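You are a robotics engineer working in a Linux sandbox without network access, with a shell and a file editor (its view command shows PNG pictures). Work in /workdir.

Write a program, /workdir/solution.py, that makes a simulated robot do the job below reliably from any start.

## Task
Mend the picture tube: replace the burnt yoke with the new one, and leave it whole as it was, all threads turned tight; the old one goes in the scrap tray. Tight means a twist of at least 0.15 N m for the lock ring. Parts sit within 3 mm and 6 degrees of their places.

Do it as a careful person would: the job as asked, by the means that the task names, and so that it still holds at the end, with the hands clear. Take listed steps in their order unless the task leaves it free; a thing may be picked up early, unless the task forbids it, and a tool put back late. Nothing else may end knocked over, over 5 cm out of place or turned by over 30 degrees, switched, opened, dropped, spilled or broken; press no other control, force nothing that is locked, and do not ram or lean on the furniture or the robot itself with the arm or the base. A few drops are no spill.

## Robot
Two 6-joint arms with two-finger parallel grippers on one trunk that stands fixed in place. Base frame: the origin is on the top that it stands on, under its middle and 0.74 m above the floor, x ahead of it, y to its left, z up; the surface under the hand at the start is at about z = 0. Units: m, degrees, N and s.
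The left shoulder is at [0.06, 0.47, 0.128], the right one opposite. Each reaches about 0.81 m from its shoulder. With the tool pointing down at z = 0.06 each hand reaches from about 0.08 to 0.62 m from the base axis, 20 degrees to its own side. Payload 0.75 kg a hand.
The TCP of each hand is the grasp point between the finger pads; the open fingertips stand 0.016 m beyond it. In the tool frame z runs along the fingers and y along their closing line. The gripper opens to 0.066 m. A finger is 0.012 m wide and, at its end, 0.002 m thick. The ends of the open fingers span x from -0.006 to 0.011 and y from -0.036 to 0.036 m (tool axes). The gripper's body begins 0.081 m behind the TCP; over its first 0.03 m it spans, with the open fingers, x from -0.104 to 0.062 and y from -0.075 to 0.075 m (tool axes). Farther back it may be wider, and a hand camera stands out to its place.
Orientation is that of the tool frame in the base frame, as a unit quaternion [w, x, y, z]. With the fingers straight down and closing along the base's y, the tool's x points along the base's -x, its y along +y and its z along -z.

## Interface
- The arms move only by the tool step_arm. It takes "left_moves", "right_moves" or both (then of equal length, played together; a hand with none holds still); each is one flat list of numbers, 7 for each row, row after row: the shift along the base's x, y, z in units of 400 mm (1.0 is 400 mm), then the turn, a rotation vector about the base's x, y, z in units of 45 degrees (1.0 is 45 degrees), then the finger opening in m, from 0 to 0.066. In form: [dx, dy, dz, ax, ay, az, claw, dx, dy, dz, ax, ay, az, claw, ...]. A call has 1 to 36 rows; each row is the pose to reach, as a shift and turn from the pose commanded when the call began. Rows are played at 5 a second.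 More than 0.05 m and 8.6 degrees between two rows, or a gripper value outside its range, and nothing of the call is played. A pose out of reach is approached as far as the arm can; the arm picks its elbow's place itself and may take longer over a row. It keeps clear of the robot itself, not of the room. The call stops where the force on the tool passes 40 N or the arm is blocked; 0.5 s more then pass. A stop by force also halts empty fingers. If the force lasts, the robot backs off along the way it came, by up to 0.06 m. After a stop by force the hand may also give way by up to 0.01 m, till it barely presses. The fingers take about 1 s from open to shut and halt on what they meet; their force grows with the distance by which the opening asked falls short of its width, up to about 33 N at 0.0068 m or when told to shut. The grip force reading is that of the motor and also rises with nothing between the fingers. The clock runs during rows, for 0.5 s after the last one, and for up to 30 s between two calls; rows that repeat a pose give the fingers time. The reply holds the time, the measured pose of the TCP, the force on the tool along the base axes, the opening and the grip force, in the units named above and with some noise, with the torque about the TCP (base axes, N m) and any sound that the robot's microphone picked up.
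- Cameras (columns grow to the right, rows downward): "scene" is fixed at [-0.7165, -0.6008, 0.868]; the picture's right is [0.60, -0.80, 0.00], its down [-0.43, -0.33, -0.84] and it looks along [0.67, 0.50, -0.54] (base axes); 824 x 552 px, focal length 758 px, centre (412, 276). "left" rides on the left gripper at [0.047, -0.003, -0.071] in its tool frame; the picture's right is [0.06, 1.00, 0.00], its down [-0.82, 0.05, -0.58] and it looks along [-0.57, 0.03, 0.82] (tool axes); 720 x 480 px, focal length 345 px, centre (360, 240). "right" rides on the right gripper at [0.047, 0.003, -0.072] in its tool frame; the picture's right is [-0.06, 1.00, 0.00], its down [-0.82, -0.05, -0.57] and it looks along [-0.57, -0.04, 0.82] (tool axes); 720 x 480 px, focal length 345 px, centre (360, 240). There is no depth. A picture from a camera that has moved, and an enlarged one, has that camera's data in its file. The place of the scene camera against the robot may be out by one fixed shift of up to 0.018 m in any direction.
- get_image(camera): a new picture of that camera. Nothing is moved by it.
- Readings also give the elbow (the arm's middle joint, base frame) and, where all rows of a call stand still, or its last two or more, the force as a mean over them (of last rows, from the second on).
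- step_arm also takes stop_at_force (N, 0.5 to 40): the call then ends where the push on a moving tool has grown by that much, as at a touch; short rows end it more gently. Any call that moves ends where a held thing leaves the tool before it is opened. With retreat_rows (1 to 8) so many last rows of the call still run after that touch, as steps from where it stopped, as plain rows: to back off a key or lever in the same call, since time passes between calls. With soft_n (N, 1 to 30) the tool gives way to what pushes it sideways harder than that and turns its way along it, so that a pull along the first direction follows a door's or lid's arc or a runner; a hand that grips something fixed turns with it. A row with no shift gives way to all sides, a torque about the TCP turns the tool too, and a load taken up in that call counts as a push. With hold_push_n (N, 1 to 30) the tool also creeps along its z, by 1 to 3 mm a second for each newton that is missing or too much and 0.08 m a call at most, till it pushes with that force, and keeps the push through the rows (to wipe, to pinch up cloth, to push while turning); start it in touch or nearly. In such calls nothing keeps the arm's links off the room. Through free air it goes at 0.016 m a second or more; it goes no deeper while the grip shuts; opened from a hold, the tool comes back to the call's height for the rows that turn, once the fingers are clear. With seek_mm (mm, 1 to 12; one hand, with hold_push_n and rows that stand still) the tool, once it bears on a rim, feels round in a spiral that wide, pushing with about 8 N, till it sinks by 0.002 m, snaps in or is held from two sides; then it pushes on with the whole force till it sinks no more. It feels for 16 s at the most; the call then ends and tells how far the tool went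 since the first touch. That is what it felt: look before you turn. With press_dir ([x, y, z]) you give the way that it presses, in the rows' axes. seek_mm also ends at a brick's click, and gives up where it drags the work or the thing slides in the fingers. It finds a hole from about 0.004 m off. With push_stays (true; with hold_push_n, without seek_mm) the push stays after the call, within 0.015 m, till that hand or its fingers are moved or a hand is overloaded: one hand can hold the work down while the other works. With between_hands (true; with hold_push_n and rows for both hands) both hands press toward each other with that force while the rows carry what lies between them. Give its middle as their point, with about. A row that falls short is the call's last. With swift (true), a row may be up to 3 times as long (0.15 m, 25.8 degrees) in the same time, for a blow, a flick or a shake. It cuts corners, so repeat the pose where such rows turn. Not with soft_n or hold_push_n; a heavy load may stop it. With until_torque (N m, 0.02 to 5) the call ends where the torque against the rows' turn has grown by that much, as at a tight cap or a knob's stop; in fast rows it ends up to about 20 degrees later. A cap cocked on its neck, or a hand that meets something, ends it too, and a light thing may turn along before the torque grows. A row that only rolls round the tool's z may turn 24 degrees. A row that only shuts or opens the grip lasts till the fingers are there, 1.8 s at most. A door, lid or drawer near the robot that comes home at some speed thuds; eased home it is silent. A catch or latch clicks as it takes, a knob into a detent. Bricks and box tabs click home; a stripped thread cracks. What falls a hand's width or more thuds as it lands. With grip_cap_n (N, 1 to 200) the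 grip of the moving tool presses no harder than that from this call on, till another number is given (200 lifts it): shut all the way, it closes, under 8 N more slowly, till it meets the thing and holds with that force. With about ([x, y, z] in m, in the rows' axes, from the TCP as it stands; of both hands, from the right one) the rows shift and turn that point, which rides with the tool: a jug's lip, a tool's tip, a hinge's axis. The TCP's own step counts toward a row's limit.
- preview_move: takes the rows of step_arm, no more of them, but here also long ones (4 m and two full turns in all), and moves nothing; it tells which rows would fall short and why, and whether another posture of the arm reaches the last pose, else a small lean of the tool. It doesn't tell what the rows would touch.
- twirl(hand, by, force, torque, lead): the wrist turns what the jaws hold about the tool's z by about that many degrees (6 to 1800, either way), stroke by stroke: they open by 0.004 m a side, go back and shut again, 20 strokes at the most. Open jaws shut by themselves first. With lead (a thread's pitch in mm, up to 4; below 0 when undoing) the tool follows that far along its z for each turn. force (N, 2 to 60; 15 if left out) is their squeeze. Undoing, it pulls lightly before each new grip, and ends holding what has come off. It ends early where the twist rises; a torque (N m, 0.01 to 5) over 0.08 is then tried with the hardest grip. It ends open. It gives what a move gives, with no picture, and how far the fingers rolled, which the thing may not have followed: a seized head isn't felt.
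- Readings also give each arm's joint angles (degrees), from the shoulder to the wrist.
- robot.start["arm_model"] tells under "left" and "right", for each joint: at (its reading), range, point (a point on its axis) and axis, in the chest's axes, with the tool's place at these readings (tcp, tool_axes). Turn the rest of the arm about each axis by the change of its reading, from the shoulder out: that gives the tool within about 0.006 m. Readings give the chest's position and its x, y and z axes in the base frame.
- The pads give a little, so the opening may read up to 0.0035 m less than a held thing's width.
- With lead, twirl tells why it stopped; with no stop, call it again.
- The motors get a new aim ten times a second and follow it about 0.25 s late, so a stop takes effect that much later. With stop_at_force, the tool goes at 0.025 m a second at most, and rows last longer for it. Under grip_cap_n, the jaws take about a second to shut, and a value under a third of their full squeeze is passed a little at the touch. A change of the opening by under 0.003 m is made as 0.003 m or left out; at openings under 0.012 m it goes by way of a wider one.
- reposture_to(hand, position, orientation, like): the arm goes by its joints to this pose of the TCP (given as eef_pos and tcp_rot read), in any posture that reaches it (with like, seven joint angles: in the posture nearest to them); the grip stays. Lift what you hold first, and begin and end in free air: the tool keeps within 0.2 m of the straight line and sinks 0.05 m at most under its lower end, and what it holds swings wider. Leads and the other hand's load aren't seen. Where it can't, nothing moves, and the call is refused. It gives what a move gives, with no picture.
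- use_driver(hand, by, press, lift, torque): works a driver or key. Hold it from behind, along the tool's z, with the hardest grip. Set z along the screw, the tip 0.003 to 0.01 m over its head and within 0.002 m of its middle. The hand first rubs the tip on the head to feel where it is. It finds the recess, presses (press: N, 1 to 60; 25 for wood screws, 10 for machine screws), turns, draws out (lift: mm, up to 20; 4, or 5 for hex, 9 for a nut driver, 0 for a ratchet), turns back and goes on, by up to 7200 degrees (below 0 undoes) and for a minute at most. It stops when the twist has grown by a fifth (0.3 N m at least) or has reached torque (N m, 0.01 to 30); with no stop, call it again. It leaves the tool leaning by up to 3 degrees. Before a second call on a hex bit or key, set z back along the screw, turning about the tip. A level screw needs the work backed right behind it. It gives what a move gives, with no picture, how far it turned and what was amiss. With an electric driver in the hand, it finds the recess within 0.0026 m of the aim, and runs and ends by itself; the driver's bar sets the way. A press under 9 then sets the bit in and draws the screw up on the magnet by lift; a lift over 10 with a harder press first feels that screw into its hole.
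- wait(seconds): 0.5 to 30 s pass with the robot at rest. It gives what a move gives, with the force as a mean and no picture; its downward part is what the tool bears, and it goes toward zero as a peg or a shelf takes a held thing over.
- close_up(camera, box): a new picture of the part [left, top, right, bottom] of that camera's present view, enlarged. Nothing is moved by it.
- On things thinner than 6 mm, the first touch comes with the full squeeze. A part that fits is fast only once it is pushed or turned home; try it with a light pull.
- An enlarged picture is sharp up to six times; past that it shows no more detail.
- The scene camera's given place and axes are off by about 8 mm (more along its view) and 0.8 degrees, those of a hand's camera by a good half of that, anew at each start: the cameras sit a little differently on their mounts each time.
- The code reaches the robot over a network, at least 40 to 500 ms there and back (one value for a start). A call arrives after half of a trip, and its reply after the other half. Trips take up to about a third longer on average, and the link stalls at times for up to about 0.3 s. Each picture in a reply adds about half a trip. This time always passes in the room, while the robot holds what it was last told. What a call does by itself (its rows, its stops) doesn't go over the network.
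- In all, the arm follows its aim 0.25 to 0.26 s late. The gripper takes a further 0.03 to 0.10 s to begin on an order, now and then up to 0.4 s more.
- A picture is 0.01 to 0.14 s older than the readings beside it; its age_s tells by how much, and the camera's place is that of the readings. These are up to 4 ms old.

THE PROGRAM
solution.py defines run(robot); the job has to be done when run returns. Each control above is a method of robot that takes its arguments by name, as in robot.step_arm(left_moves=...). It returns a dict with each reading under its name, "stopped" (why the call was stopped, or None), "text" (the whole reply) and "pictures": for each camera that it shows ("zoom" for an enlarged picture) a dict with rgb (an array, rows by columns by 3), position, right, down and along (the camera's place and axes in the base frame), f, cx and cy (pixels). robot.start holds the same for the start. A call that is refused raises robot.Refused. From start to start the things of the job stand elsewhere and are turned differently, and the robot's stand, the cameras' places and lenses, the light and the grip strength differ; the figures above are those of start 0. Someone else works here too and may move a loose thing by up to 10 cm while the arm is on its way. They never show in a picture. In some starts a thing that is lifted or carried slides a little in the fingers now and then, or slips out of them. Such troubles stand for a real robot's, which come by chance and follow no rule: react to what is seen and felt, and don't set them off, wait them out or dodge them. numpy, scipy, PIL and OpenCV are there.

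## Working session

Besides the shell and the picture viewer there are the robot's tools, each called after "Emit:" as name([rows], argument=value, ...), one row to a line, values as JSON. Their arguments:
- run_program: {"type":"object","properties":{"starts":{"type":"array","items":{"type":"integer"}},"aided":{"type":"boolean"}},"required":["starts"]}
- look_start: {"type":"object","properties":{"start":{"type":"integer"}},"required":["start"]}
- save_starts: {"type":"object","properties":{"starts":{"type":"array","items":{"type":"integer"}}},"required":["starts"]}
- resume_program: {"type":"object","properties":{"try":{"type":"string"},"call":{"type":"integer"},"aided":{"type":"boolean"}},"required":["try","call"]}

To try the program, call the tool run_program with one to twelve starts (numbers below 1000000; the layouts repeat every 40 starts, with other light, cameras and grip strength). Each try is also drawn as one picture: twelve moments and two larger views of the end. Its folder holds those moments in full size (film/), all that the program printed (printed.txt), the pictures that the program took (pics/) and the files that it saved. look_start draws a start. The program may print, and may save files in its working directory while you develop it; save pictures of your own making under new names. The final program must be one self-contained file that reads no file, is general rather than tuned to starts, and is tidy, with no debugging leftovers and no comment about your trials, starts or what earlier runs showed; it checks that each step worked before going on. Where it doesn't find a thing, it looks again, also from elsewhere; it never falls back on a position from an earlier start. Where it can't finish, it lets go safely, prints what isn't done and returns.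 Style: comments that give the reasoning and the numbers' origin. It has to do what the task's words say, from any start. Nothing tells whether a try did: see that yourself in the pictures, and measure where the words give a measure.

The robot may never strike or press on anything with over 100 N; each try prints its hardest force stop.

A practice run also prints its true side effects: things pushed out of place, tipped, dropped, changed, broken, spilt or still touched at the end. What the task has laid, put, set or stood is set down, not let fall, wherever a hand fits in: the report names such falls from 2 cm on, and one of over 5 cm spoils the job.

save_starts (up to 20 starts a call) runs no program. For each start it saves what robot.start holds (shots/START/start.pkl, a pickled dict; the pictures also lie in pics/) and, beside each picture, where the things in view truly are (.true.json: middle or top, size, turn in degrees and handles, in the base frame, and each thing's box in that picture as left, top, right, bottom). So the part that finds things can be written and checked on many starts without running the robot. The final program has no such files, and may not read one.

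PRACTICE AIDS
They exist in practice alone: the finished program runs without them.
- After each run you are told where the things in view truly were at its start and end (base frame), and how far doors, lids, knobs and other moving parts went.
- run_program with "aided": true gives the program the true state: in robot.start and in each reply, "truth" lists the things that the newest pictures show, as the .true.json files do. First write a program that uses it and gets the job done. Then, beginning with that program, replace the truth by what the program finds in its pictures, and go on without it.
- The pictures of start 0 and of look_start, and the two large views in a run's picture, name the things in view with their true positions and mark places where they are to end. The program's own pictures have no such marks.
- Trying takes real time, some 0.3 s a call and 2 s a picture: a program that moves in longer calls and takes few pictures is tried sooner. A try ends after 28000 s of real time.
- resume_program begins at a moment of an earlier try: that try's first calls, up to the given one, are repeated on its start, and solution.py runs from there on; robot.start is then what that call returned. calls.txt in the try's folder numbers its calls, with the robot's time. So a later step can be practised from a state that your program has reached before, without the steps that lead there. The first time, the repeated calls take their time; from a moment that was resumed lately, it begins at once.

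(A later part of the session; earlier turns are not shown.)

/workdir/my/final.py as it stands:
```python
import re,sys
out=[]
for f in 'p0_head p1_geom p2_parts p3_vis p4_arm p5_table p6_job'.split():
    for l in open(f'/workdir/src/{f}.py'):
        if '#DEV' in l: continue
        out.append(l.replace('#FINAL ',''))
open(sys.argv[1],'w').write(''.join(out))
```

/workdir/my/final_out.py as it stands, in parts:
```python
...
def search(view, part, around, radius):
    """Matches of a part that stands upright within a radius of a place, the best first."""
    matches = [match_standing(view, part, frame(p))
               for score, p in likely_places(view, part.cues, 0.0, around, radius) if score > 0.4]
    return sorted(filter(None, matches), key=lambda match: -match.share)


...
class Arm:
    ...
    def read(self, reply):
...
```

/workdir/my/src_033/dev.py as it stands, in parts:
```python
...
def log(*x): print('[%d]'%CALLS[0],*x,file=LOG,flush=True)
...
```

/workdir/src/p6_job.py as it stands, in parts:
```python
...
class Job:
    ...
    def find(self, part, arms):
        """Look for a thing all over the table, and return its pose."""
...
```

```bash
cd /workdir; python3 - <<'EOF'
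import glob,re
rows=[]
for r in sorted(glob.glob('runs/03[023]_*')):
    t=open(r+'/log.txt').read()
    for m in re.finditer(r'twists \[(.*?)\]',t):
        pre=t[:m.start()]; post=t[m.end():]
        st=re.findall(r'stroke \[(.*?)\] F .* M \[(.*?)\]',pre)[-1]
        g=re.findall(r'gripped lock ring \[.*?\] (\S+) .*?w (\S+)',pre)[-1]
        s=re.search(r'top lock ring \(.*array\(\[([^\]]*)\]\)\)',post)
        rows.append((float(s[1].split(',')[-1]) if s else None,r[5:],'stop',st[0].split()[-1],'M',st[1].split()[-1],'w',g[1],'twists',m[1]))
for x in sorted(rows,key=lambda x:x[0] if x[0] is not None else 99): print(*x)
EOF
```

```text
-10.8 030_start59 stop -12.8 M -0.14 w 33.5 twists 0.   0.21 0.25 0.26 0.22 0.23 0.29 0.37
-10.3 030_start70 stop -17.6 M -0.05 w 32.8 twists 0.   0.16 0.22 0.26 0.33 0.39
-10.3 030_start74 stop -13.6 M -0.05 w 33.1 twists 0.   0.15 0.13 0.17 0.22 0.25 0.28 0.35
-10.2 033_start85 stop -15.7 M -0.06 w 32.6 twists 0.   0.14 0.14 0.2  0.24 0.32 0.38
-9.7 032_start78 stop -12.7 M -0.16 w 33.1 twists 0.   0.17 0.13 0.21 0.21 0.3  0.34
-9.0 033_start88 stop -15.7 M -0.14 w 33.0 twists 0.   0.14 0.2  0.23 0.27 0.31 0.38
-9.0 033_start93 stop 15.3 M -0.11 w 32.8 twists 0.   0.13 0.14 0.25 0.26 0.33 0.37
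-8.9 030_start79 stop -13.1 M -0.14 w 33.1 twists 0.   0.22 0.25 0.23 0.29 0.3  0.36
-8.9 032_start69 stop -14.9 M -0.08 w 32.8 twists 0.   0.13 0.18 0.2  0.26 0.3  0.36
-8.7 033_start90 stop -11.6 M -0.12 w 33.3 twists 0.   0.1  0.12 0.21 0.21 0.21 0.28 0.35
-8.6 033_start91 stop -14.4 M -0.04 w 32.6 twists 0.   0.05 0.08 0.19 0.22 0.31 0.33
-8.3 030_start65 stop -13.7 M -0.11 w 32.9 twists 0.   0.16 0.16 0.2  0.24 0.31 0.31
-8.3 032_start56 stop -12.6 M -0.11 w 32.9 twists 0.   0.1  0.16 0.24 0.26 0.29 0.33
-8.1 032_start55 stop -13.5 M -0.2 w 33.5 twists 0.   0.27 0.29 0.23 0.28 0.3  0.35
-8.0 030_start77 stop -13.5 M -0.11 w 33.0 twists 0.   0.18 0.23 0.23 0.2  0.32 0.36
-7.9 030_start73 stop -19.6 M -0.13 w 32.9 twists 0.   0.23 0.29 0.38
-7.8 032_start75 stop -12.5 M -0.12 w 32.9 twists 0.   0.17 0.15 0.2  0.24 0.29 0.35
-7.5 030_start76 stop -14.6 M -0.12 w 33.0 twists 0.   0.17 0.2  0.28 0.36
-7.5 033_start87 stop -12. M -0.22 w 33.6 twists 0.   0.23 0.29 0.33
-2.9 033_start89 stop -5.1 M -0.13 w 33.3 twists 0.   0.16 0.18 0.23 0.17 0.21 0.27 0.34
1.8 032_start52 stop -0.7 M -0.15 w 33.2 twists 0.   0.22 0.24 0.26 0.29 0.38
2.2 033_start84 stop 0.5 M -0.16 w 33.2 twists 0.   0.19 0.22 0.26 0.27 0.27 0.38
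2.9 033_start83 stop -1.2 M -0.3 w 33.6 twists 0.   0.34 0.32
3.1 030_start63 stop -1.4 M -0.1 w 32.9 twists 0.   0.16 0.18 0.23 0.29 0.37
3.5 030_start68 stop 1.1 M -0.18 w 33.4 twists 0.   0.19 0.27 0.32 0.39
4.2 030_start60 stop 0.7 M -0.15 w 33.0 twists 0.   0.18 0.25 0.24 0.27 0.34
4.3 032_start72 stop 2.5 M -0.13 w 33.3 twists 0.   0.18 0.23 0.31 0.29
4.5 033_start81 stop -0.1 M -0.16 w 32.8 twists 0.   0.13 0.18 0.21 0.26 0.34
5.3 032_start66 stop -57.4 M -0.19 w 33.5 twists 0.   0.2  0.27 0.31 0.28 0.3  0.37
5.4 033_start86 stop -6.5 M -0.23 w 32.8 twists 0.   0.32 0.4 
5.4 033_start94 stop -0.2 M -0.14 w 32.9 twists 0.   0.17 0.23 0.28 0.32
5.8 032_start58 stop 2.4 M -0.18 w 33.2 twists 0.   0.19 0.24 0.28 0.34
6.1 030_start61 stop 3.6 M -0.17 w 33.6 twists 0.   0.24 0.29 0.31
7.5 032_start62 stop -53.5 M -0.15 w 33.2 twists 0.   0.13 0.12 0.17 0.19 0.23 0.29 0.33
9.1 032_start71 stop -22.5 M -0.16 w 33.1 twists 0.   0.2  0.24 0.22 0.28 0.32
```

```bash
cd /workdir; python3 - <<'EOF'
import glob,re
rows=[]
for r in sorted(glob.glob('runs/03[0123]_*')):
    t=open(r+'/log.txt').read()
    for m in re.finditer(r'twists \[(.*?)\]',t):
        pre=t[:m.start()]; post=t[m.end():]
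        i=pre.rfind('* fitted lock ring'); seg=pre[i:]
        fe=re.findall(r'feel ends (\S+) .* F \[(.*?)\]',pre[:i])[-1]
        felt=re.search(r'felt (\S+) seen (\S+)',seg)
        top=re.search(r'top lock ring \(.*array\(\[([^\]]*)\]\)\)',seg)
        j=seg.find('stroke'); press=re.findall(r'follow.* F \[(.*?)\]',seg[:j])[-1]
        st=re.findall(r'stroke \[(.*?)\] F \[(.*?)\] M \[(.*?)\]',seg)
        g=re.findall(r'gripped lock ring \[.*?\] (\S+) .*?w (\S+)',seg)[0]
        s=re.search(r'top lock ring \(.*array\(\[([^\]]*)\]\)\)',post)
        rows.append((float(st[-1][0].split()[-1]),r[5:],'final',s and s[1].split(',')[-1].strip(),'placed',top[1].split(',')[-1].strip(),'feelF',fe[1].split()[-1],'felt',felt[1],felt[2],'pressF',press.split()[-1],'1st',st[0][0].split()[2],st[0][0].split()[-1],st[0][1].split()[-1],'w',g[1],len(st)))
for x in sorted(rows): print(*x)
EOF
```

```text
-67.2 031_start36 final -3.5 placed -0.7 feelF 8.6 felt 157.7 156.3 pressF 3.8 1st 154.5 59.8 -0.2 w 33.9 4
-57.4 032_start66 final 5.3 placed 0.2 feelF 14.5 felt 157.9 157.8 pressF 2.8 1st 153.6 60.6 -0.3 w 33.8 4
-53.5 032_start62 final 7.5 placed -0.1 feelF 10.9 felt 157.0 157.5 pressF 2. 1st 154.6 60.4 0.2 w 33.8 4
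-31.2 031_start8 final 3.2 placed -2.5 feelF 10.4 felt 157.3 157.7 pressF 14.4 1st 153.8 58.4 4.6 w 33.8 4
-29.0 031_start8 final 2.2 placed -2.3 feelF 14.2 felt 157.4 157.5 pressF 14.5 1st 152.8 58.4 10.8 w 33.8 4
-27.4 031_start8 final 1.5 placed -4.9 feelF 15.8 felt 157.6 156.3 pressF 14.7 1st 153.4 55.6 5. w 33.8 4
-27.4 031_start8 final 3.4 placed -0.8 feelF 15.5 felt 157.3 156.3 pressF 14.9 1st 152.7 59.9 4.1 w 33.8 4
-26.8 031_start0 final 6.1 placed -1.3 feelF 11.3 felt 157.5 157.6 pressF 12.8 1st 153.8 58.9 9.5 w 33.8 4
-26.8 031_start1 final 2.3 placed -4.1 feelF 14.6 felt 157.7 156.2 pressF 11.7 1st 153.6 56.4 9.8 w 33.8 4
-25.8 031_start22 final 3.6 placed -1.4 feelF 16.8 felt 157.3 157.4 pressF 3.7 1st 153.7 59.7 0.1 w 33.8 4
-24.9 031_start36 final -9.2 placed 4.9 feelF 17.7 felt 157.7 156.9 pressF 3.7 1st 154.3 65.7 -5.8 w 33.1 4
-24.0 031_start22 final 3.3 placed -2.1 feelF 15.9 felt 157.0 157.4 pressF 4.3 1st 154.1 58.9 -0.9 w 33.8 4
-23.8 031_start1 final 2.8 placed -1.2 feelF 16.1 felt 157.0 157.2 pressF 13.5 1st 154. 59.8 6.7 w 33.8 4
-23.7 031_start22 final 3.7 placed -1.2 feelF 8.2 felt 157.4 157.5 pressF 4.5 1st 154.6 59.8 -0.3 w 33.8 4
-23.6 031_start22 final 6.2 placed 0.3 feelF 12.2 felt 157.3 157.3 pressF 5.2 1st 153.6 60.9 0.2 w 33.8 4
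-23.1 031_start36 final 8.6 placed 3.7 feelF 16. felt 157.4 157.2 pressF 4.4 1st 154.6 64.6 -0.1 w 33.5 4
-22.5 032_start71 final 9.1 placed -9.6 feelF 12.4 felt 158.5 157.2 pressF 14.3 1st 153.6 51.3 8.1 w 33.8 4
-19.6 030_start73 final -7.9 placed -0.1 feelF 13.6 felt 158.5 158.7 pressF 14.7 1st 153.5 61.1 6.3 w 33.7 4
-17.6 030_start70 final -10.3 placed -0.9 feelF 16.5 felt 158.5 157.0 pressF 15.7 1st 153.5 59.7 6.6 w 33.8 4
-15.7 033_start85 final -10.2 placed -1.4 feelF 18.7 felt 157.7 156.8 pressF 16.2 1st 153.5 59.3 12.1 w 33.9 4
-15.7 033_start88 final -9. placed -2.3 feelF 13.8 felt 157.8 158.2 pressF 13.8 1st 153.9 58.4 5.1 w 33.7 4
-14.9 032_start69 final -8.9 placed -0.4 feelF 17.8 felt 158.5 157.0 pressF 15. 1st 153.2 60.1 10.6 w 33.8 4
-14.6 030_start76 final -7.5 placed -1.3 feelF 10.4 felt 158.8 157.0 pressF 1.5 1st 153.5 59.4 0.4 w 33.8 4
-14.4 033_start91 final -8.6 placed 0.4 feelF 14.9 felt 157.8 156.4 pressF 8.4 1st 152.5 60.7 1.4 w 33.9 4
-13.7 030_start65 final -8.3 placed 0.6 feelF 13.8 felt 158.1 157.8 pressF 11.7 1st 153.7 61.2 8.9 w 33.8 4
-13.6 030_start74 final -10.3 placed -1.4 feelF 15.7 felt 158.0 157.4 pressF 9.9 1st 153.5 59.7 3.5 w 33.9 4
-13.5 030_start77 final -8. placed -1. feelF 12.6 felt 157.8 157.0 pressF 15.3 1st 153.8 59.9 12.5 w 33.8 4
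-13.5 032_start55 final -8.1 placed -1.3 feelF 8.3 felt 158.2 156.4 pressF 4.9 1st 153.9 59.6 0. w 33.8 4
-13.1 030_start79 final -8.9 placed -1.1 feelF 15.9 felt 157.9 156.7 pressF 10.2 1st 153.7 59.3 4.3 w 33.8 4
-12.8 030_start59 final -10.8 placed -2.1 feelF 14.9 felt 158.3 156.1 pressF 16.9 1st 153.8 59. 11.8 w 33.7 4
-12.7 032_start78 final -9.7 placed -1. feelF 15.6 felt 157.8 156.8 pressF 11.7 1st 153.8 59.6 4.7 w 33.8 4
-12.6 032_start56 final -8.3 placed 0.9 feelF 14.9 felt 158.2 156.8 pressF 15.2 1st 153.8 61.4 7.4 w 33.8 4
-12.5 032_start75 final -7.8 placed 0.3 feelF 14.9 felt 158.1 156.5 pressF 11.3 1st 153.6 61. 7.1 w 33.8 4
-12.0 033_start87 final -7.5 placed -0.3 feelF 14.3 felt 158.1 157.9 pressF 10.5 1st 153.3 60. 7.5 w 33.6 4
-11.7 031_start0 final -9.1 placed -2.9 feelF 12. felt 157.5 156.4 pressF 11.9 1st 153.3 57.8 3.2 w 33.8 4
-11.6 033_start90 final -8.7 placed 0.2 feelF 13.8 felt 158.0 157.0 pressF 3.2 1st 153.9 60.5 -2.2 w 33.9 4
-10.5 031_start0 final -6.6 placed -0. feelF 15. felt 157.2 157.5 pressF 15.8 1st 153.8 60.4 9.4 w 33.8 4
-9.6 031_start0 final -7.1 placed -1.1 feelF 14.4 felt 157.6 156.4 pressF 11.2 1st 153.5 59.5 4.1 w 33.8 4
-6.5 033_start86 final 5.4 placed -0.3 feelF 13.7 felt 159.7 156.6 pressF 14.7 1st 153.5 60.5 10. w 33.8 4
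-5.1 033_start89 final -2.9 placed -10. feelF 16.2 felt 158.5 157.7 pressF 16.5 1st 153.6 51. 12.2 w 33.9 4
-5.0 031_start1 final -7.4 placed -0.2 feelF 15.5 felt 157.2 156.6 pressF 13.4 1st 153.4 60.8 6. w 33.8 4
-3.3 031_start1 final -5.9 placed -0.3 feelF 16.9 felt 157.6 156.6 pressF 16.6 1st 153.6 60.5 6.5 w 33.8 4
-1.4 030_start63 final 3.1 placed -1.7 feelF 11.3 felt 158.1 156.0 pressF 8.9 1st 153.7 58.8 3.4 w 33.8 4
-1.2 033_start83 final 2.9 placed -1.5 feelF 15.5 felt 158.2 157.0 pressF 14.6 1st 153.5 59.5 7.2 w 33.8 4
-0.7 032_start52 final 1.8 placed -2.5 feelF 15.5 felt 157.7 156.5 pressF 13.2 1st 153.2 58. 4.4 w 33.8 4
-0.2 033_start94 final 5.4 placed 0.7 feelF 14. felt 157.8 156.8 pressF 10. 1st 153.4 61.1 6.1 w 33.9 4
-0.1 033_start81 final 4.5 placed -0.6 feelF 17.3 felt 158.0 156.5 pressF 16.3 1st 153.6 60.5 9.7 w 33.9 4
0.5 033_start84 final 2.2 placed -1.4 feelF 14.7 felt 158.6 158.4 pressF 14. 1st 153.9 59.5 10.2 w 33.8 4
0.7 030_start60 final 4.2 placed 0.1 feelF 15.7 felt 158.0 157.5 pressF 17.2 1st 153.8 60.7 10.6 w 33.8 4
1.1 030_start68 final 3.5 placed -0.6 feelF 11.8 felt 157.8 156.9 pressF 14.7 1st 153.5 60.1 5.2 w 33.8 4
2.4 032_start58 final 5.8 placed 0.5 feelF 17.7 felt 157.6 156.8 pressF 10.4 1st 153.7 60.9 10.2 w 33.8 4
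2.5 032_start72 final 4.3 placed -0.6 feelF 16.1 felt 157.9 156.6 pressF 12.4 1st 153.3 60.2 4. w 33.9 4
3.6 030_start61 final 6.1 placed 0.7 feelF 16. felt 157.9 157.3 pressF 14.8 1st 153.6 61.2 14. w 33.6 4
15.3 033_start93 final -9. placed 16.6 feelF 15.5 felt 158.5 157.1 pressF 4. 1st 154.1 77.4 -0.7 w 33.9 4
53.0 031_start36 final 7.7 placed 0.2 feelF 8.8 felt 157.4 157.2 pressF 4.2 1st 157. 60.4 -1.2 w 33.9 5
```

```bash
cd /workdir; python3 my/final.py solution.py; python3 -m py_compile solution.py; wc -l solution.py; awk 'length>120' solution.py; grep -n 'DEV\|FINAL\|open(\|pickle\|log(\|note(\|truth\|VERBOSE' solution.py | grep -v 'np.log('; python3 my/names.py solution.py | head; grep -n -i 'trial\|earlier run\|start [0-9]' solution.py; tail -45 solution.py; cp solution.py my/final_034.py
```

```text
1876 solution.py
unused local straight way
unused local search_lying tilts
unused local travel at
unused local search_table room
unused globals ['run', '_']
unused methods [] unused attrs set()
            if pose is None:
                pose = self.find(part, sorted(self.arms, key=lambda other: other is not arm))
            # Only for the lock ring does it matter which side is up. That is taken to be as it last was.
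            up = self.lost[:3, 2] if part is LOCK_RING else [0, 0, 1]
            self.poses[part] = turned_over(part, pose) if part in REVERSIBLE and pose[:3, 2] @ up < 0 else pose
        if part is BURNT_YOKE:
            # Having dropped into the tray, it is still to be set down there, unless it lies too awkwardly to be taken.
            self.scrapped = self.in_tray(part) and (self.scrapped or not is_upright(self.poses[part]))
        self.lost = None

    def work(self):
        self.survey()
        clear = True
        for _ in range(MOST_STEPS):
            try:
                if not clear:
                    self.get_clear()
                    clear = True
                self.step()
            except Mishap as mishap:
                print(f'Trying again: {mishap}.')
                if self.attempt is not None:
                    self.failures.append(self.attempt)
                self.attempt, clear = None, False
            if clear and self.lost is None and not self.undone():
                return
        raise Trouble('too much has gone wrong')

    def finish(self):
        """Leave nothing in the hand and the hands clear of the work."""
        if self.undone():
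            self.get_clear()
            if self.arm.load:
                self.park(self.arm, [self.arm])
        self.rest(self.arm)


def run(robot):
    job = Job(robot)
    for stage in (job.work, job.finish):
        try:
            stage()
        except Exception as trouble:  # whatever went wrong, the hand is still to be emptied and drawn back
            print(f'Giving up: {trouble}.')
    print('Not done: ' + '; '.join(job.undone()) + '.' if job.undone() else 'The picture tube is mended.')
```

Emit:
run_program(starts=[80,82,95,96,97,102,104,107,108,111,113,116])

```text
start 80: the program ran to its end; ended at 1072 s after 573 calls; force stops 0; side effects: none; picture: runs/034_start80/film.png
truly, at the start (base frame, m): new yoke middle [0.143, -0.3, 0.022], turned 108.0 degrees; red magnet ring middle [0.17, -0.1, 0.133], turned -90.0 degrees; green magnet ring middle [0.17, -0.1, 0.141], turned -90.0 degrees; blue magnet ring middle [0.17, -0.1, 0.149], turned -90.0 degrees; lock ring middle [0.17, -0.1, 0.159], turned -90.0 degrees; neck board middle [0.17, -0.1, 0.186], turned -90.0 degrees; burnt yoke middle [0.17, -0.1, 0.107], turned -90.0 degrees; scrap top [0.09, 0.23, 0.004], turned -90.0 degrees; leaflet middle [0.423, -0.032, 0.133], turned -105.0 degrees; green peg middle [0.37, 0.24, 0.008], turned -169.0 degrees; wire reel middle [0.585, 0.42, 0.015], turned -86.0 degrees
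truly, at the end (base frame, m): new yoke middle [0.17, -0.099, 0.107], turned -90.0 degrees; red magnet ring middle [0.17, -0.1, 0.133], turned -90.0 degrees; green magnet ring middle [0.169, -0.1, 0.141], turned -89.0 degrees; blue magnet ring middle [0.169, -0.1, 0.149], turned -90.0 degrees; lock ring middle [0.17, -0.1, 0.159], turned -84.0 degrees; neck board middle [0.17, -0.1, 0.186], turned -90.0 degrees; burnt yoke middle [0.092, 0.226, 0.026], turned -91.0 degrees; scrap top [0.09, 0.23, 0.004], turned -90.0 degrees; green peg middle [0.37, 0.24, 0.008], turned -169.0 degrees; parts carton middle [0.585, -0.5, 0.03], turned -88.0 degrees; wire reel middle [0.585, 0.42, 0.015], turned -86.0 degrees
The picture tube is mended.

start 82: the program ran to its end; ended at 1485 s after 739 calls; force stops 0; side effects: none; picture: runs/034_start82/film.png
truly, at the start (base frame, m): new yoke middle [0.2, -0.24, 0.022], turned 168.0 degrees; red magnet ring middle [0.17, -0.1, 0.133], turned -90.0 degrees; green magnet ring middle [0.17, -0.1, 0.141], turned -90.0 degrees; blue magnet ring middle [0.17, -0.1, 0.149], turned -90.0 degrees; lock ring middle [0.17, -0.1, 0.159], turned -90.0 degrees; neck board middle [0.17, -0.1, 0.186], turned -90.0 degrees; burnt yoke middle [0.17, -0.1, 0.107], turned -90.0 degrees; scrap top [0.09, 0.23, 0.004], turned -90.0 degrees; leaflet middle [0.382, -0.206, 0.133], turned -85.0 degrees; green peg middle [0.37, 0.24, 0.008], turned -169.0 degrees; wire reel middle [0.585, 0.42, 0.015], turned -86.0 degrees
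truly, at the end (base frame, m): new yoke middle [0.171, -0.1, 0.107], turned -89.0 degrees; red magnet ring middle [0.171, -0.1, 0.133], turned -89.0 degrees; green magnet ring middle [0.17, -0.1, 0.141], turned -90.0 degrees; blue magnet ring middle [0.17, -0.1, 0.149], turned -91.0 degrees; lock ring middle [0.17, -0.1, 0.159], turned -112.0 degrees; neck board middle [0.17, -0.1, 0.186], turned -90.0 degrees; burnt yoke middle [0.093, 0.234, 0.026], turned 31.0 degrees; scrap top [0.09, 0.23, 0.004], turned -90.0 degrees; leaflet middle [0.382, -0.206, 0.133], turned -85.0 degrees; green peg middle [0.37, 0.24, 0.008], turned -169.0 degrees; parts carton middle [0.585, -0.5, 0.03], turned -88.0 degrees; wire reel middle [0.585, 0.42, 0.015], turned -86.0 degrees
Trying again: the lock ring does not sit right.
The picture tube is mended.

start 95: the program ran to its end; ended at 940 s after 561 calls; force stops 0; side effects: none; picture: runs/034_start95/film.png
truly, at the start (base frame, m): new yoke middle [0.227, 0.232, 0.022], turned -47.0 degrees; red magnet ring middle [0.13, 0.0, 0.133], turned 90.0 degrees; green magnet ring middle [0.13, 0.0, 0.141], turned 90.0 degrees; blue magnet ring middle [0.13, 0.0, 0.149], turned 90.0 degrees; lock ring middle [0.13, 0.0, 0.159], turned 90.0 degrees; neck board middle [0.13, 0.0, 0.186], turned 90.0 degrees; burnt yoke middle [0.13, 0.0, 0.107], turned 90.0 degrees; scrap top [0.21, -0.33, 0.004], turned 90.0 degrees; scrap tray middle [0.21, -0.33, 0.015], turned 90.0 degrees
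truly, at the end (base frame, m): new yoke middle [0.13, 0.0, 0.107], turned 89.0 degrees; red magnet ring middle [0.13, 0.0, 0.133], turned 90.0 degrees; green magnet ring middle [0.13, 0.0, 0.141], turned 89.0 degrees; blue magnet ring middle [0.13, -0.001, 0.149], turned 90.0 degrees; lock ring middle [0.13, 0.0, 0.159], turned 80.0 degrees; neck board middle [0.13, 0.0, 0.186], turned 90.0 degrees; burnt yoke middle [0.211, -0.33, 0.026], turned 60.0 degrees; scrap top [0.21, -0.33, 0.004], turned 90.0 degrees; scrap tray middle [0.21, -0.33, 0.015], turned 90.0 degrees
The picture tube is mended.

start 96: the program ran to its end; ended at 1315 s after 675 calls; force stops 0; side effects: none; picture: runs/034_start96/film.png
truly, at the start (base frame, m): new yoke middle [0.127, -0.343, 0.022], turned 41.0 degrees; red magnet ring middle [0.17, -0.1, 0.133], turned -90.0 degrees; green magnet ring middle [0.17, -0.1, 0.141], turned -90.0 degrees; blue magnet ring middle [0.17, -0.1, 0.149], turned -90.0 degrees; lock ring middle [0.17, -0.1, 0.159], turned -90.0 degrees; neck board middle [0.17, -0.1, 0.186], turned -90.0 degrees; burnt yoke middle [0.17, -0.1, 0.107], turned -90.0 degrees; scrap top [0.09, 0.23, 0.004], turned -90.0 degrees; leaflet middle [0.394, -0.062, 0.133], turned -101.0 degrees; green peg middle [0.37, 0.24, 0.008], turned -169.0 degrees; wire reel middle [0.585, 0.42, 0.015], turned -86.0 degrees
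truly, at the end (base frame, m): new yoke middle [0.17, -0.1, 0.107], turned -90.0 degrees; green magnet ring middle [0.17, -0.1, 0.141], turned 90.0 degrees; blue magnet ring middle [0.17, -0.1, 0.149], turned -91.0 degrees; lock ring middle [0.17, -0.1, 0.159], turned -86.0 degrees; neck board middle [0.17, -0.1, 0.186], turned -90.0 degrees; burnt yoke middle [0.093, 0.224, 0.026], turned -89.0 degrees; scrap top [0.09, 0.23, 0.004], turned -90.0 degrees; green peg middle [0.37, 0.24, 0.008], turned -169.0 degrees; parts carton middle [0.585, -0.5, 0.03], turned -88.0 degrees; wire reel middle [0.585, 0.42, 0.015], turned -86.0 degrees
The picture tube is mended.

start 97: the program ran to its end; ended at 1949 s after 872 calls; force stops 0; side effects: none; picture: runs/034_start97/film.png
truly, at the start (base frame, m): new yoke middle [0.103, -0.281, 0.022], turned 82.0 degrees; red magnet ring middle [0.17, -0.1, 0.133], turned -90.0 degrees; green magnet ring middle [0.17, -0.1, 0.141], turned -90.0 degrees; blue magnet ring middle [0.17, -0.1, 0.149], turned -90.0 degrees; lock ring middle [0.17, -0.1, 0.159], turned -90.0 degrees; neck board middle [0.17, -0.1, 0.186], turned -90.0 degrees; burnt yoke middle [0.17, -0.1, 0.107], turned -90.0 degrees; scrap top [0.09, 0.23, 0.004], turned -90.0 degrees; leaflet middle [0.358, -0.093, 0.133], turned -91.0 degrees; green peg middle [0.37, 0.24, 0.008], turned -169.0 degrees; wire reel middle [0.585, 0.42, 0.015], turned -86.0 degrees
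truly, at the end (base frame, m): new yoke middle [0.17, -0.099, 0.107], turned -90.0 degrees; red magnet ring middle [0.17, -0.1, 0.133], turned -90.0 degrees; green magnet ring middle [0.17, -0.1, 0.141], turned -90.0 degrees; blue magnet ring middle [0.17, -0.1, 0.149], turned -91.0 degrees; lock ring middle [0.17, -0.1, 0.159], turned -85.0 degrees; neck board middle [0.135, -0.337, 0.012], turned 15.0 degrees; burnt yoke middle [0.185, 0.066, 0.022], turned 45.0 degrees; scrap top [0.09, 0.23, 0.004], turned -90.0 degrees; green peg middle [0.37, 0.24, 0.008], turned -169.0 degrees; parts carton middle [0.585, -0.5, 0.03], turned -88.0 degrees; wire reel middle [0.585, 0.42, 0.015], turned -86.0 degrees
Trying again: the neck board is not where it was.
Giving up: the neck board is not to be found.
Not done: the neck board is not fitted; the burnt yoke is not in the scrap tray.

start 102: the program ran to its end; ended at 1197 s after 634 calls; force stops 0; side effects: none; picture: runs/034_start102/film.png
truly, at the start (base frame, m): new yoke middle [0.273, 0.251, 0.022], turned -129.0 degrees; red magnet ring middle [0.13, 0.0, 0.133], turned 90.0 degrees; green magnet ring middle [0.13, 0.0, 0.141], turned 90.0 degrees; blue magnet ring middle [0.13, 0.0, 0.149], turned 90.0 degrees; lock ring middle [0.13, 0.0, 0.159], turned 90.0 degrees; neck board middle [0.13, 0.0, 0.186], turned 90.0 degrees; burnt yoke middle [0.13, 0.0, 0.107], turned 90.0 degrees; scrap top [0.21, -0.33, 0.004], turned 90.0 degrees; scrap tray middle [0.21, -0.33, 0.015], turned 90.0 degrees
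truly, at the end (base frame, m): new yoke middle [0.13, -0.001, 0.107], turned 90.0 degrees; red magnet ring middle [0.13, -0.001, 0.133], turned 90.0 degrees; green magnet ring middle [0.13, 0.0, 0.141], turned 89.0 degrees; blue magnet ring middle [0.13, 0.0, 0.149], turned 90.0 degrees; lock ring middle [0.13, 0.0, 0.159], turned 8.0 degrees; neck board middle [0.13, 0.0, 0.186], turned 90.0 degrees; burnt yoke middle [0.214, -0.328, 0.026], turned 60.0 degrees; scrap top [0.21, -0.33, 0.004], turned 90.0 degrees; scrap tray middle [0.21, -0.33, 0.015], turned 90.0 degrees
Trying again: the new yoke slipped out of the fingers.
The picture tube is mended.

start 104: the program ran to its end; ended at 1078 s after 593 calls; force stops 0; side effects: none; picture: runs/034_start104/film.png
truly, at the start (base frame, m): new yoke middle [0.202, -0.231, 0.022], turned 28.0 degrees; red magnet ring middle [0.17, -0.1, 0.133], turned -90.0 degrees; green magnet ring middle [0.17, -0.1, 0.141], turned -90.0 degrees; blue magnet ring middle [0.17, -0.1, 0.149], turned -90.0 degrees; lock ring middle [0.17, -0.1, 0.159], turned -90.0 degrees; neck board middle [0.17, -0.1, 0.186], turned -90.0 degrees; burnt yoke middle [0.17, -0.1, 0.107], turned -90.0 degrees; scrap top [0.09, 0.23, 0.004], turned -90.0 degrees; leaflet middle [0.425, -0.147, 0.133], turned -102.0 degrees; green peg middle [0.37, 0.24, 0.008], turned -169.0 degrees; wire reel middle [0.585, 0.42, 0.015], turned -86.0 degrees
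truly, at the end (base frame, m): new yoke middle [0.17, -0.1, 0.107], turned -90.0 degrees; red magnet ring middle [0.17, -0.1, 0.133], turned -91.0 degrees; green magnet ring middle [0.17, -0.101, 0.141], turned -91.0 degrees; blue magnet ring middle [0.17, -0.1, 0.149], turned -91.0 degrees; lock ring middle [0.17, -0.1, 0.159], turned -101.0 degrees; neck board middle [0.17, -0.1, 0.186], turned -90.0 degrees; burnt yoke middle [0.091, 0.226, 0.026], turned 150.0 degrees; scrap top [0.09, 0.23, 0.004], turned -90.0 degrees; green peg middle [0.37, 0.24, 0.008], turned -169.0 degrees; parts carton middle [0.585, -0.5, 0.03], turned -88.0 degrees; leaflet middle [0.425, -0.147, 0.133], turned -102.0 degrees; wire reel middle [0.585, 0.42, 0.015], turned -86.0 degrees
The picture tube is mended.

start 107: the program ran to its end; ended at 1088 s after 618 calls; force stops 0; side effects: none; picture: runs/034_start107/film.png
truly, at the start (base frame, m): new yoke middle [0.122, -0.24, 0.022], turned 14.0 degrees; red magnet ring middle [0.17, -0.1, 0.133], turned -90.0 degrees; green magnet ring middle [0.17, -0.1, 0.141], turned -90.0 degrees; blue magnet ring middle [0.17, -0.1, 0.149], turned -90.0 degrees; lock ring middle [0.17, -0.1, 0.159], turned -90.0 degrees; neck board middle [0.17, -0.1, 0.186], turned -90.0 degrees; burnt yoke middle [0.17, -0.1, 0.107], turned -90.0 degrees; scrap top [0.09, 0.23, 0.004], turned -90.0 degrees; leaflet middle [0.46, -0.154, 0.133], turned -77.0 degrees; green peg middle [0.37, 0.24, 0.008], turned -169.0 degrees; wire reel middle [0.585, 0.42, 0.015], turned -86.0 degrees
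truly, at the end (base frame, m): new yoke middle [0.17, -0.099, 0.107], turned -91.0 degrees; red magnet ring middle [0.17, -0.099, 0.133], turned -90.0 degrees; green magnet ring middle [0.17, -0.099, 0.141], turned -90.0 degrees; blue magnet ring middle [0.171, -0.1, 0.149], turned 89.0 degrees; lock ring middle [0.17, -0.1, 0.159], turned -91.0 degrees; neck board middle [0.17, -0.1, 0.186], turned -90.0 degrees; burnt yoke middle [0.092, 0.231, 0.026], turned -90.0 degrees; scrap top [0.09, 0.23, 0.004], turned -90.0 degrees; green peg middle [0.37, 0.24, 0.008], turned -169.0 degrees; parts carton middle [0.585, -0.5, 0.03], turned -88.0 degrees; wire reel middle [0.585, 0.42, 0.015], turned -86.0 degrees; leaflet middle [0.46, -0.154, 0.133], turned -77.0 degrees
Trying again: the blue ring slipped out of the fingers.
The picture tube is mended.

start 108: the program ran to its end; ended at 1195 s after 618 calls; force stops 0; side effects: none; picture: runs/034_start108/film.png
truly, at the start (base frame, m): new yoke middle [0.048, -0.306, 0.022], turned 58.0 degrees; red magnet ring middle [0.17, -0.1, 0.133], turned -90.0 degrees; green magnet ring middle [0.17, -0.1, 0.141], turned -90.0 degrees; blue magnet ring middle [0.17, -0.1, 0.149], turned -90.0 degrees; lock ring middle [0.17, -0.1, 0.159], turned -90.0 degrees; neck board middle [0.17, -0.1, 0.186], turned -90.0 degrees; burnt yoke middle [0.17, -0.1, 0.107], turned -90.0 degrees; scrap top [0.09, 0.23, 0.004], turned -90.0 degrees; green peg middle [0.37, 0.24, 0.008], turned -169.0 degrees; wire reel middle [0.585, 0.42, 0.015], turned -86.0 degrees; parts carton middle [0.585, -0.5, 0.03], turned -88.0 degrees
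truly, at the end (base frame, m): new yoke middle [0.17, -0.1, 0.107], turned -90.0 degrees; red magnet ring middle [0.17, -0.1, 0.133], turned -90.0 degrees; green magnet ring middle [0.171, -0.1, 0.141], turned -90.0 degrees; blue magnet ring middle [0.17, -0.1, 0.149], turned -91.0 degrees; lock ring middle [0.17, -0.1, 0.159], turned -100.0 degrees; neck board middle [0.17, -0.1, 0.186], turned -90.0 degrees; burnt yoke middle [0.091, 0.225, 0.026], turned -90.0 degrees; scrap top [0.09, 0.23, 0.004], turned -90.0 degrees; green peg middle [0.37, 0.24, 0.008], turned -169.0 degrees; parts carton middle [0.585, -0.5, 0.03], turned -88.0 degrees; wire reel middle [0.585, 0.42, 0.015], turned -86.0 degrees
Trying again: the right arm did not get through.
The picture tube is mended.

start 111: the program ran to its end; ended at 1189 s after 655 calls; force stops 0; side effects: none; picture: runs/034_start111/film.png
truly, at the start (base frame, m): new yoke middle [0.162, -0.332, 0.022], turned 12.0 degrees; red magnet ring middle [0.17, -0.1, 0.133], turned -90.0 degrees; green magnet ring middle [0.17, -0.1, 0.141], turned -90.0 degrees; blue magnet ring middle [0.17, -0.1, 0.149], turned -90.0 degrees; lock ring middle [0.17, -0.1, 0.159], turned -90.0 degrees; neck board middle [0.17, -0.1, 0.186], turned -90.0 degrees; burnt yoke middle [0.17, -0.1, 0.107], turned -90.0 degrees; scrap top [0.09, 0.23, 0.004], turned -90.0 degrees; leaflet middle [0.459, -0.119, 0.133], turned -88.0 degrees; green peg middle [0.37, 0.24, 0.008], turned -169.0 degrees; wire reel middle [0.585, 0.42, 0.015], turned -86.0 degrees
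truly, at the end (base frame, m): new yoke middle [0.17, -0.099, 0.107], turned -90.0 degrees; red magnet ring middle [0.17, -0.1, 0.133], turned 89.0 degrees; green magnet ring middle [0.17, -0.1, 0.141], turned 89.0 degrees; blue magnet ring middle [0.17, -0.1, 0.149], turned -90.0 degrees; lock ring middle [0.17, -0.1, 0.159], turned -73.0 degrees; neck board middle [0.17, -0.1, 0.186], turned -90.0 degrees; burnt yoke middle [0.092, 0.226, 0.026], turned -104.0 degrees; scrap top [0.09, 0.23, 0.004], turned -90.0 degrees; green peg middle [0.37, 0.24, 0.008], turned -169.0 degrees; parts carton middle [0.585, -0.5, 0.03], turned -88.0 degrees; wire reel middle [0.585, 0.42, 0.015], turned -86.0 degrees
Trying again: the red ring slipped out of the fingers.
Trying again: the green ring is not where it was.
The picture tube is mended.

start 113: the program ran to its end; ended at 1187 s after 634 calls; force stops 0; side effects: none; picture: runs/034_start113/film.png
truly, at the start (base frame, m): new yoke middle [0.085, -0.328, 0.022], turned 164.0 degrees; red magnet ring middle [0.17, -0.1, 0.133], turned -90.0 degrees; green magnet ring middle [0.17, -0.1, 0.141], turned -90.0 degrees; blue magnet ring middle [0.17, -0.1, 0.149], turned -90.0 degrees; lock ring middle [0.17, -0.1, 0.159], turned -90.0 degrees; neck board middle [0.17, -0.1, 0.186], turned -90.0 degrees; burnt yoke middle [0.17, -0.1, 0.107], turned -90.0 degrees; scrap top [0.09, 0.23, 0.004], turned -90.0 degrees; green peg middle [0.37, 0.24, 0.008], turned -169.0 degrees; leaflet middle [0.431, -0.06, 0.133], turned -73.0 degrees; wire reel middle [0.585, 0.42, 0.015], turned -86.0 degrees
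truly, at the end (base frame, m): new yoke middle [0.17, -0.099, 0.107], turned -90.0 degrees; red magnet ring middle [0.17, -0.1, 0.133], turned -90.0 degrees; green magnet ring middle [0.17, -0.1, 0.141], turned 90.0 degrees; blue magnet ring middle [0.17, -0.1, 0.149], turned -90.0 degrees; lock ring middle [0.17, -0.1, 0.159], turned -100.0 degrees; neck board middle [0.17, -0.1, 0.186], turned -90.0 degrees; burnt yoke middle [0.092, 0.229, 0.026], turned -121.0 degrees; scrap top [0.09, 0.23, 0.004], turned -90.0 degrees; green peg middle [0.37, 0.24, 0.008], turned -169.0 degrees; parts carton middle [0.585, -0.5, 0.03], turned -88.0 degrees; wire reel middle [0.585, 0.42, 0.015], turned -86.0 degrees
Trying again: the green ring slipped out of the fingers.
Trying again: the red ring slipped out of the fingers.
Trying again: the new yoke is not where it was.
The picture tube is mended.

start 116: the program ran to its end; ended at 1334 s after 735 calls; force stops 0; side effects: none; picture: runs/034_start116/film.png
truly, at the start (base frame, m): new yoke middle [0.257, 0.324, 0.022], turned 144.0 degrees; red magnet ring middle [0.13, 0.0, 0.133], turned 90.0 degrees; green magnet ring middle [0.13, 0.0, 0.141], turned 90.0 degrees; blue magnet ring middle [0.13, 0.0, 0.149], turned 90.0 degrees; lock ring middle [0.13, 0.0, 0.159], turned 90.0 degrees; neck board middle [0.13, 0.0, 0.186], turned 90.0 degrees; burnt yoke middle [0.13, 0.0, 0.107], turned 90.0 degrees; scrap top [0.21, -0.33, 0.004], turned 90.0 degrees; scrap tray middle [0.21, -0.33, 0.015], turned 90.0 degrees
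truly, at the end (base frame, m): new yoke middle [0.13, -0.001, 0.107], turned 90.0 degrees; red magnet ring middle [0.13, 0.0, 0.133], turned -89.0 degrees; green magnet ring middle [0.129, 0.0, 0.141], turned 91.0 degrees; blue magnet ring middle [0.13, 0.0, 0.149], turned 90.0 degrees; lock ring middle [0.13, 0.0, 0.159], turned 53.0 degrees; neck board middle [0.13, 0.0, 0.186], turned 90.0 degrees; burnt yoke middle [0.211, -0.33, 0.026], turned 62.0 degrees; scrap top [0.21, -0.33, 0.004], turned 90.0 degrees; scrap tray middle [0.21, -0.33, 0.015], turned 90.0 degrees
Trying again: the new yoke slipped out of the fingers.
Trying again: the left arm did not get through.
Trying again: the left arm did not get through.
Trying again: the left arm did not get through.
Trying again: the left arm did not get through.
Trying again: the left arm did not get through.
Trying again: the left arm did not get through.
Trying again: the left arm did not get through.
Trying again: the left arm did not get through.
Trying again: the left arm did not get through.
Trying again: the left arm did not get through.
Trying again: the red ring is not where it was.
Trying again: the red ring slipped out of the fingers.
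The picture tube is mended.
```

```bash
cd /workdir; ls runs/034_start97 runs/034_start97/pics | head -20; ls runs/034_start97/pics/*.png | wc -l; grep -n get_image runs/034_start97/calls.txt | awk -F: '{print $2}' | awk '{printf "%s@%d ", $1,$2}'; echo; ls runs/034_start97/pics/*.json | tail -1 | xargs cat
```

```text
runs/034_start97:
calls.txt
film
film.png
pics
printed.txt
solution.py

runs/034_start97/pics:
000_left.json
000_left.png
000_right.json
000_right.png
000_scene.json
000_scene.png
010_right.json
010_right.png
014_right.json
014_right.png
017_right.json
162
8@16 11@21 14@25 17@30 20@34 23@39 27@59 30@67 33@75 36@81 44@100 47@105 50@110 53@114 56@119 59@123 62@139 65@144 68@148 71@152 78@175 95@202 107@219 110@227 157@316 170@334 174@347 190@376 202@392 206@404 219@430 231@447 235@458 250@489 262@506 266@518 269@523 286@559 296@573 300@583 303@593 306@596 309@600 313@611 338@644 341@649 345@665 348@668 354@676 358@689 382@719 385@724 389@736 392@739 395@743 398@752 419@779 423@791 426@794 433@803 437@813 453@833 457@846 460@849 464@855 468@866 485@887 536@973 537@973 541@983 549@1004 553@1014 556@1026 559@1035 562@1043 566@1058 570@1073 573@1080 577@1096 580@1107 583@1114 586@1120 590@1134 594@1149 597@1156 601@1172 605@1187 609@1205 613@1220 619@1241 623@1253 629@1271 632@1276 635@1283 638@1291 642@1306 646@1321 649@1328 653@1343 657@1356 660@1362 663@1369 667@1382 671@1398 674@1405 678@1420 682@1435 686@1453 690@1468 694@1481 697@1485 702@1499 705@1504 708@1510 711@1515 714@1520 717@1526 720@1533 723@1539 727@1553 730@1560 735@1576 739@1590 743@1605 746@1615 749@1620 752@1626 755@1632 758@1637 761@1646 765@1661 769@1675 772@1679 776@1693 779@1702 784@1720 787@1725 790@1731 793@1736 796@1741 799@1747 805@1768 809@1784 813@1800 816@1808 819@1813 822@1819 825@1825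 828@1832 832@1847 836@1862 839@1868 843@1884 850@1908 853@1914 856@1919 859@1925 862@1930 865@1936 
{"position": [0.0986, 0.1546, 0.4125], "right": [-0.9594, 0.2793, -0.0389], "down": [0.215, 0.8136, 0.5404], "along": [0.1825, 0.5101, -0.8406], "f": 345.2, "cx": 360.0, "cy": 240.0, "age_s": 0.02}
```

View /workdir/runs/034_start97/film.png

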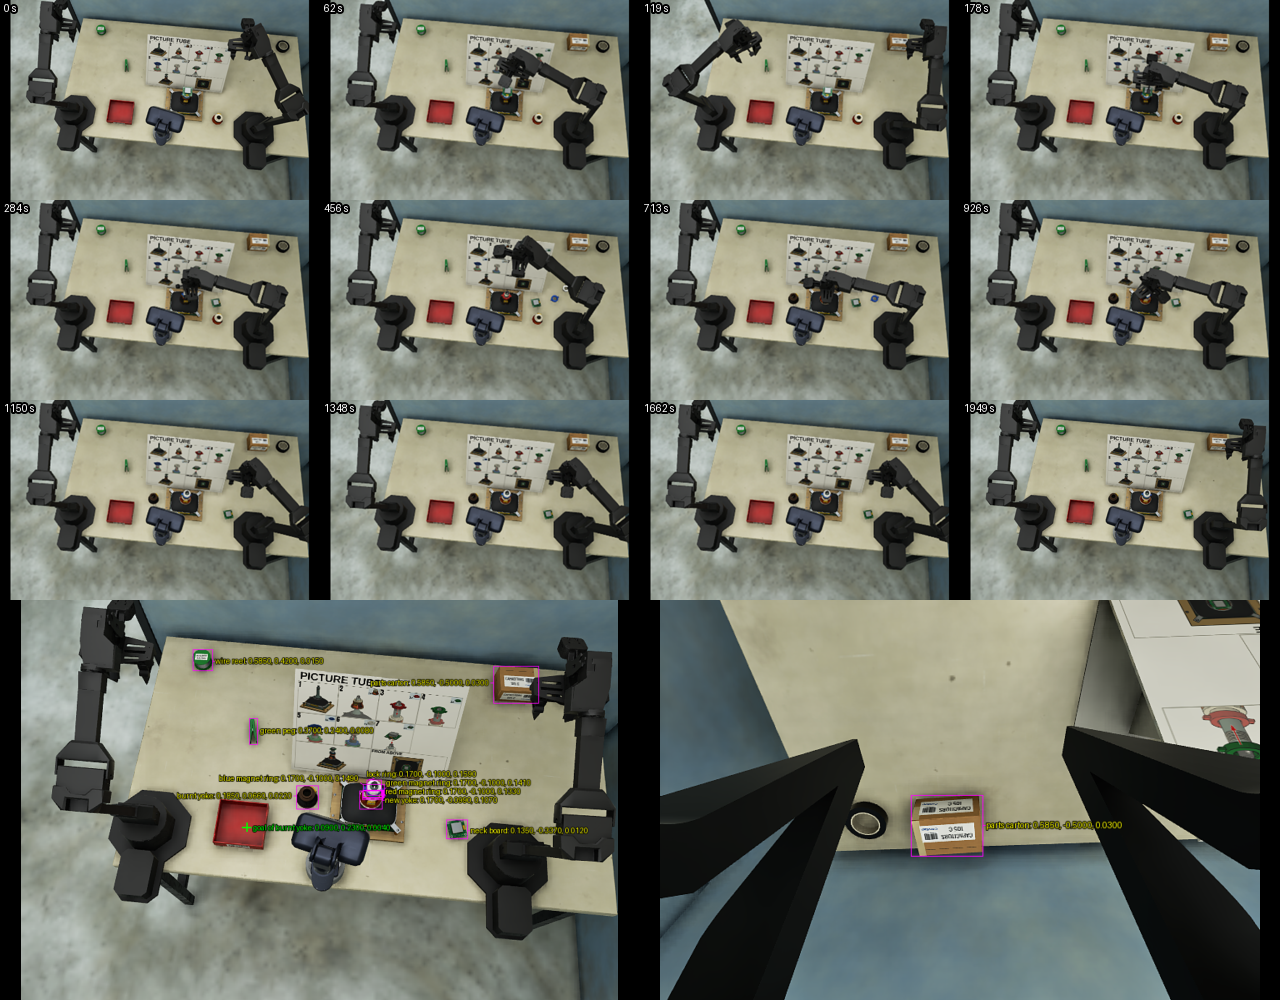

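```bash
cd /workdir; ls; ls runs | tail -15; cmp solution.py my/final_034.py && echo same; wc -l src/*; ls runs/034_start97; ls runs/034_start97/pics | wc -l
```

```text
__pycache__
my
pics
runs
shots
solution.py
src
start0
033_start91
033_start93
033_start94
034_start102
034_start104
034_start107
034_start108
034_start111
034_start113
034_start116
034_start80
034_start82
034_start95
034_start96
034_start97
same
    54 src/dev.py
    15 src/p0_head.py
   114 src/p1_geom.py
   110 src/p2_parts.py
   305 src/p3_vis.py
   416 src/p4_arm.py
   123 src/p5_table.py
   836 src/p6_job.py
    51 src/x1.py
    22 src/x2.py
    54 src/x3.py
     6 src/x4.py
    25 src/x5.py
    60 src/x6.py
    19 src/x7.py
    30 src/x8.py
  2240 total
calls.txt
film
film.png
pics
printed.txt
solution.py
324
```

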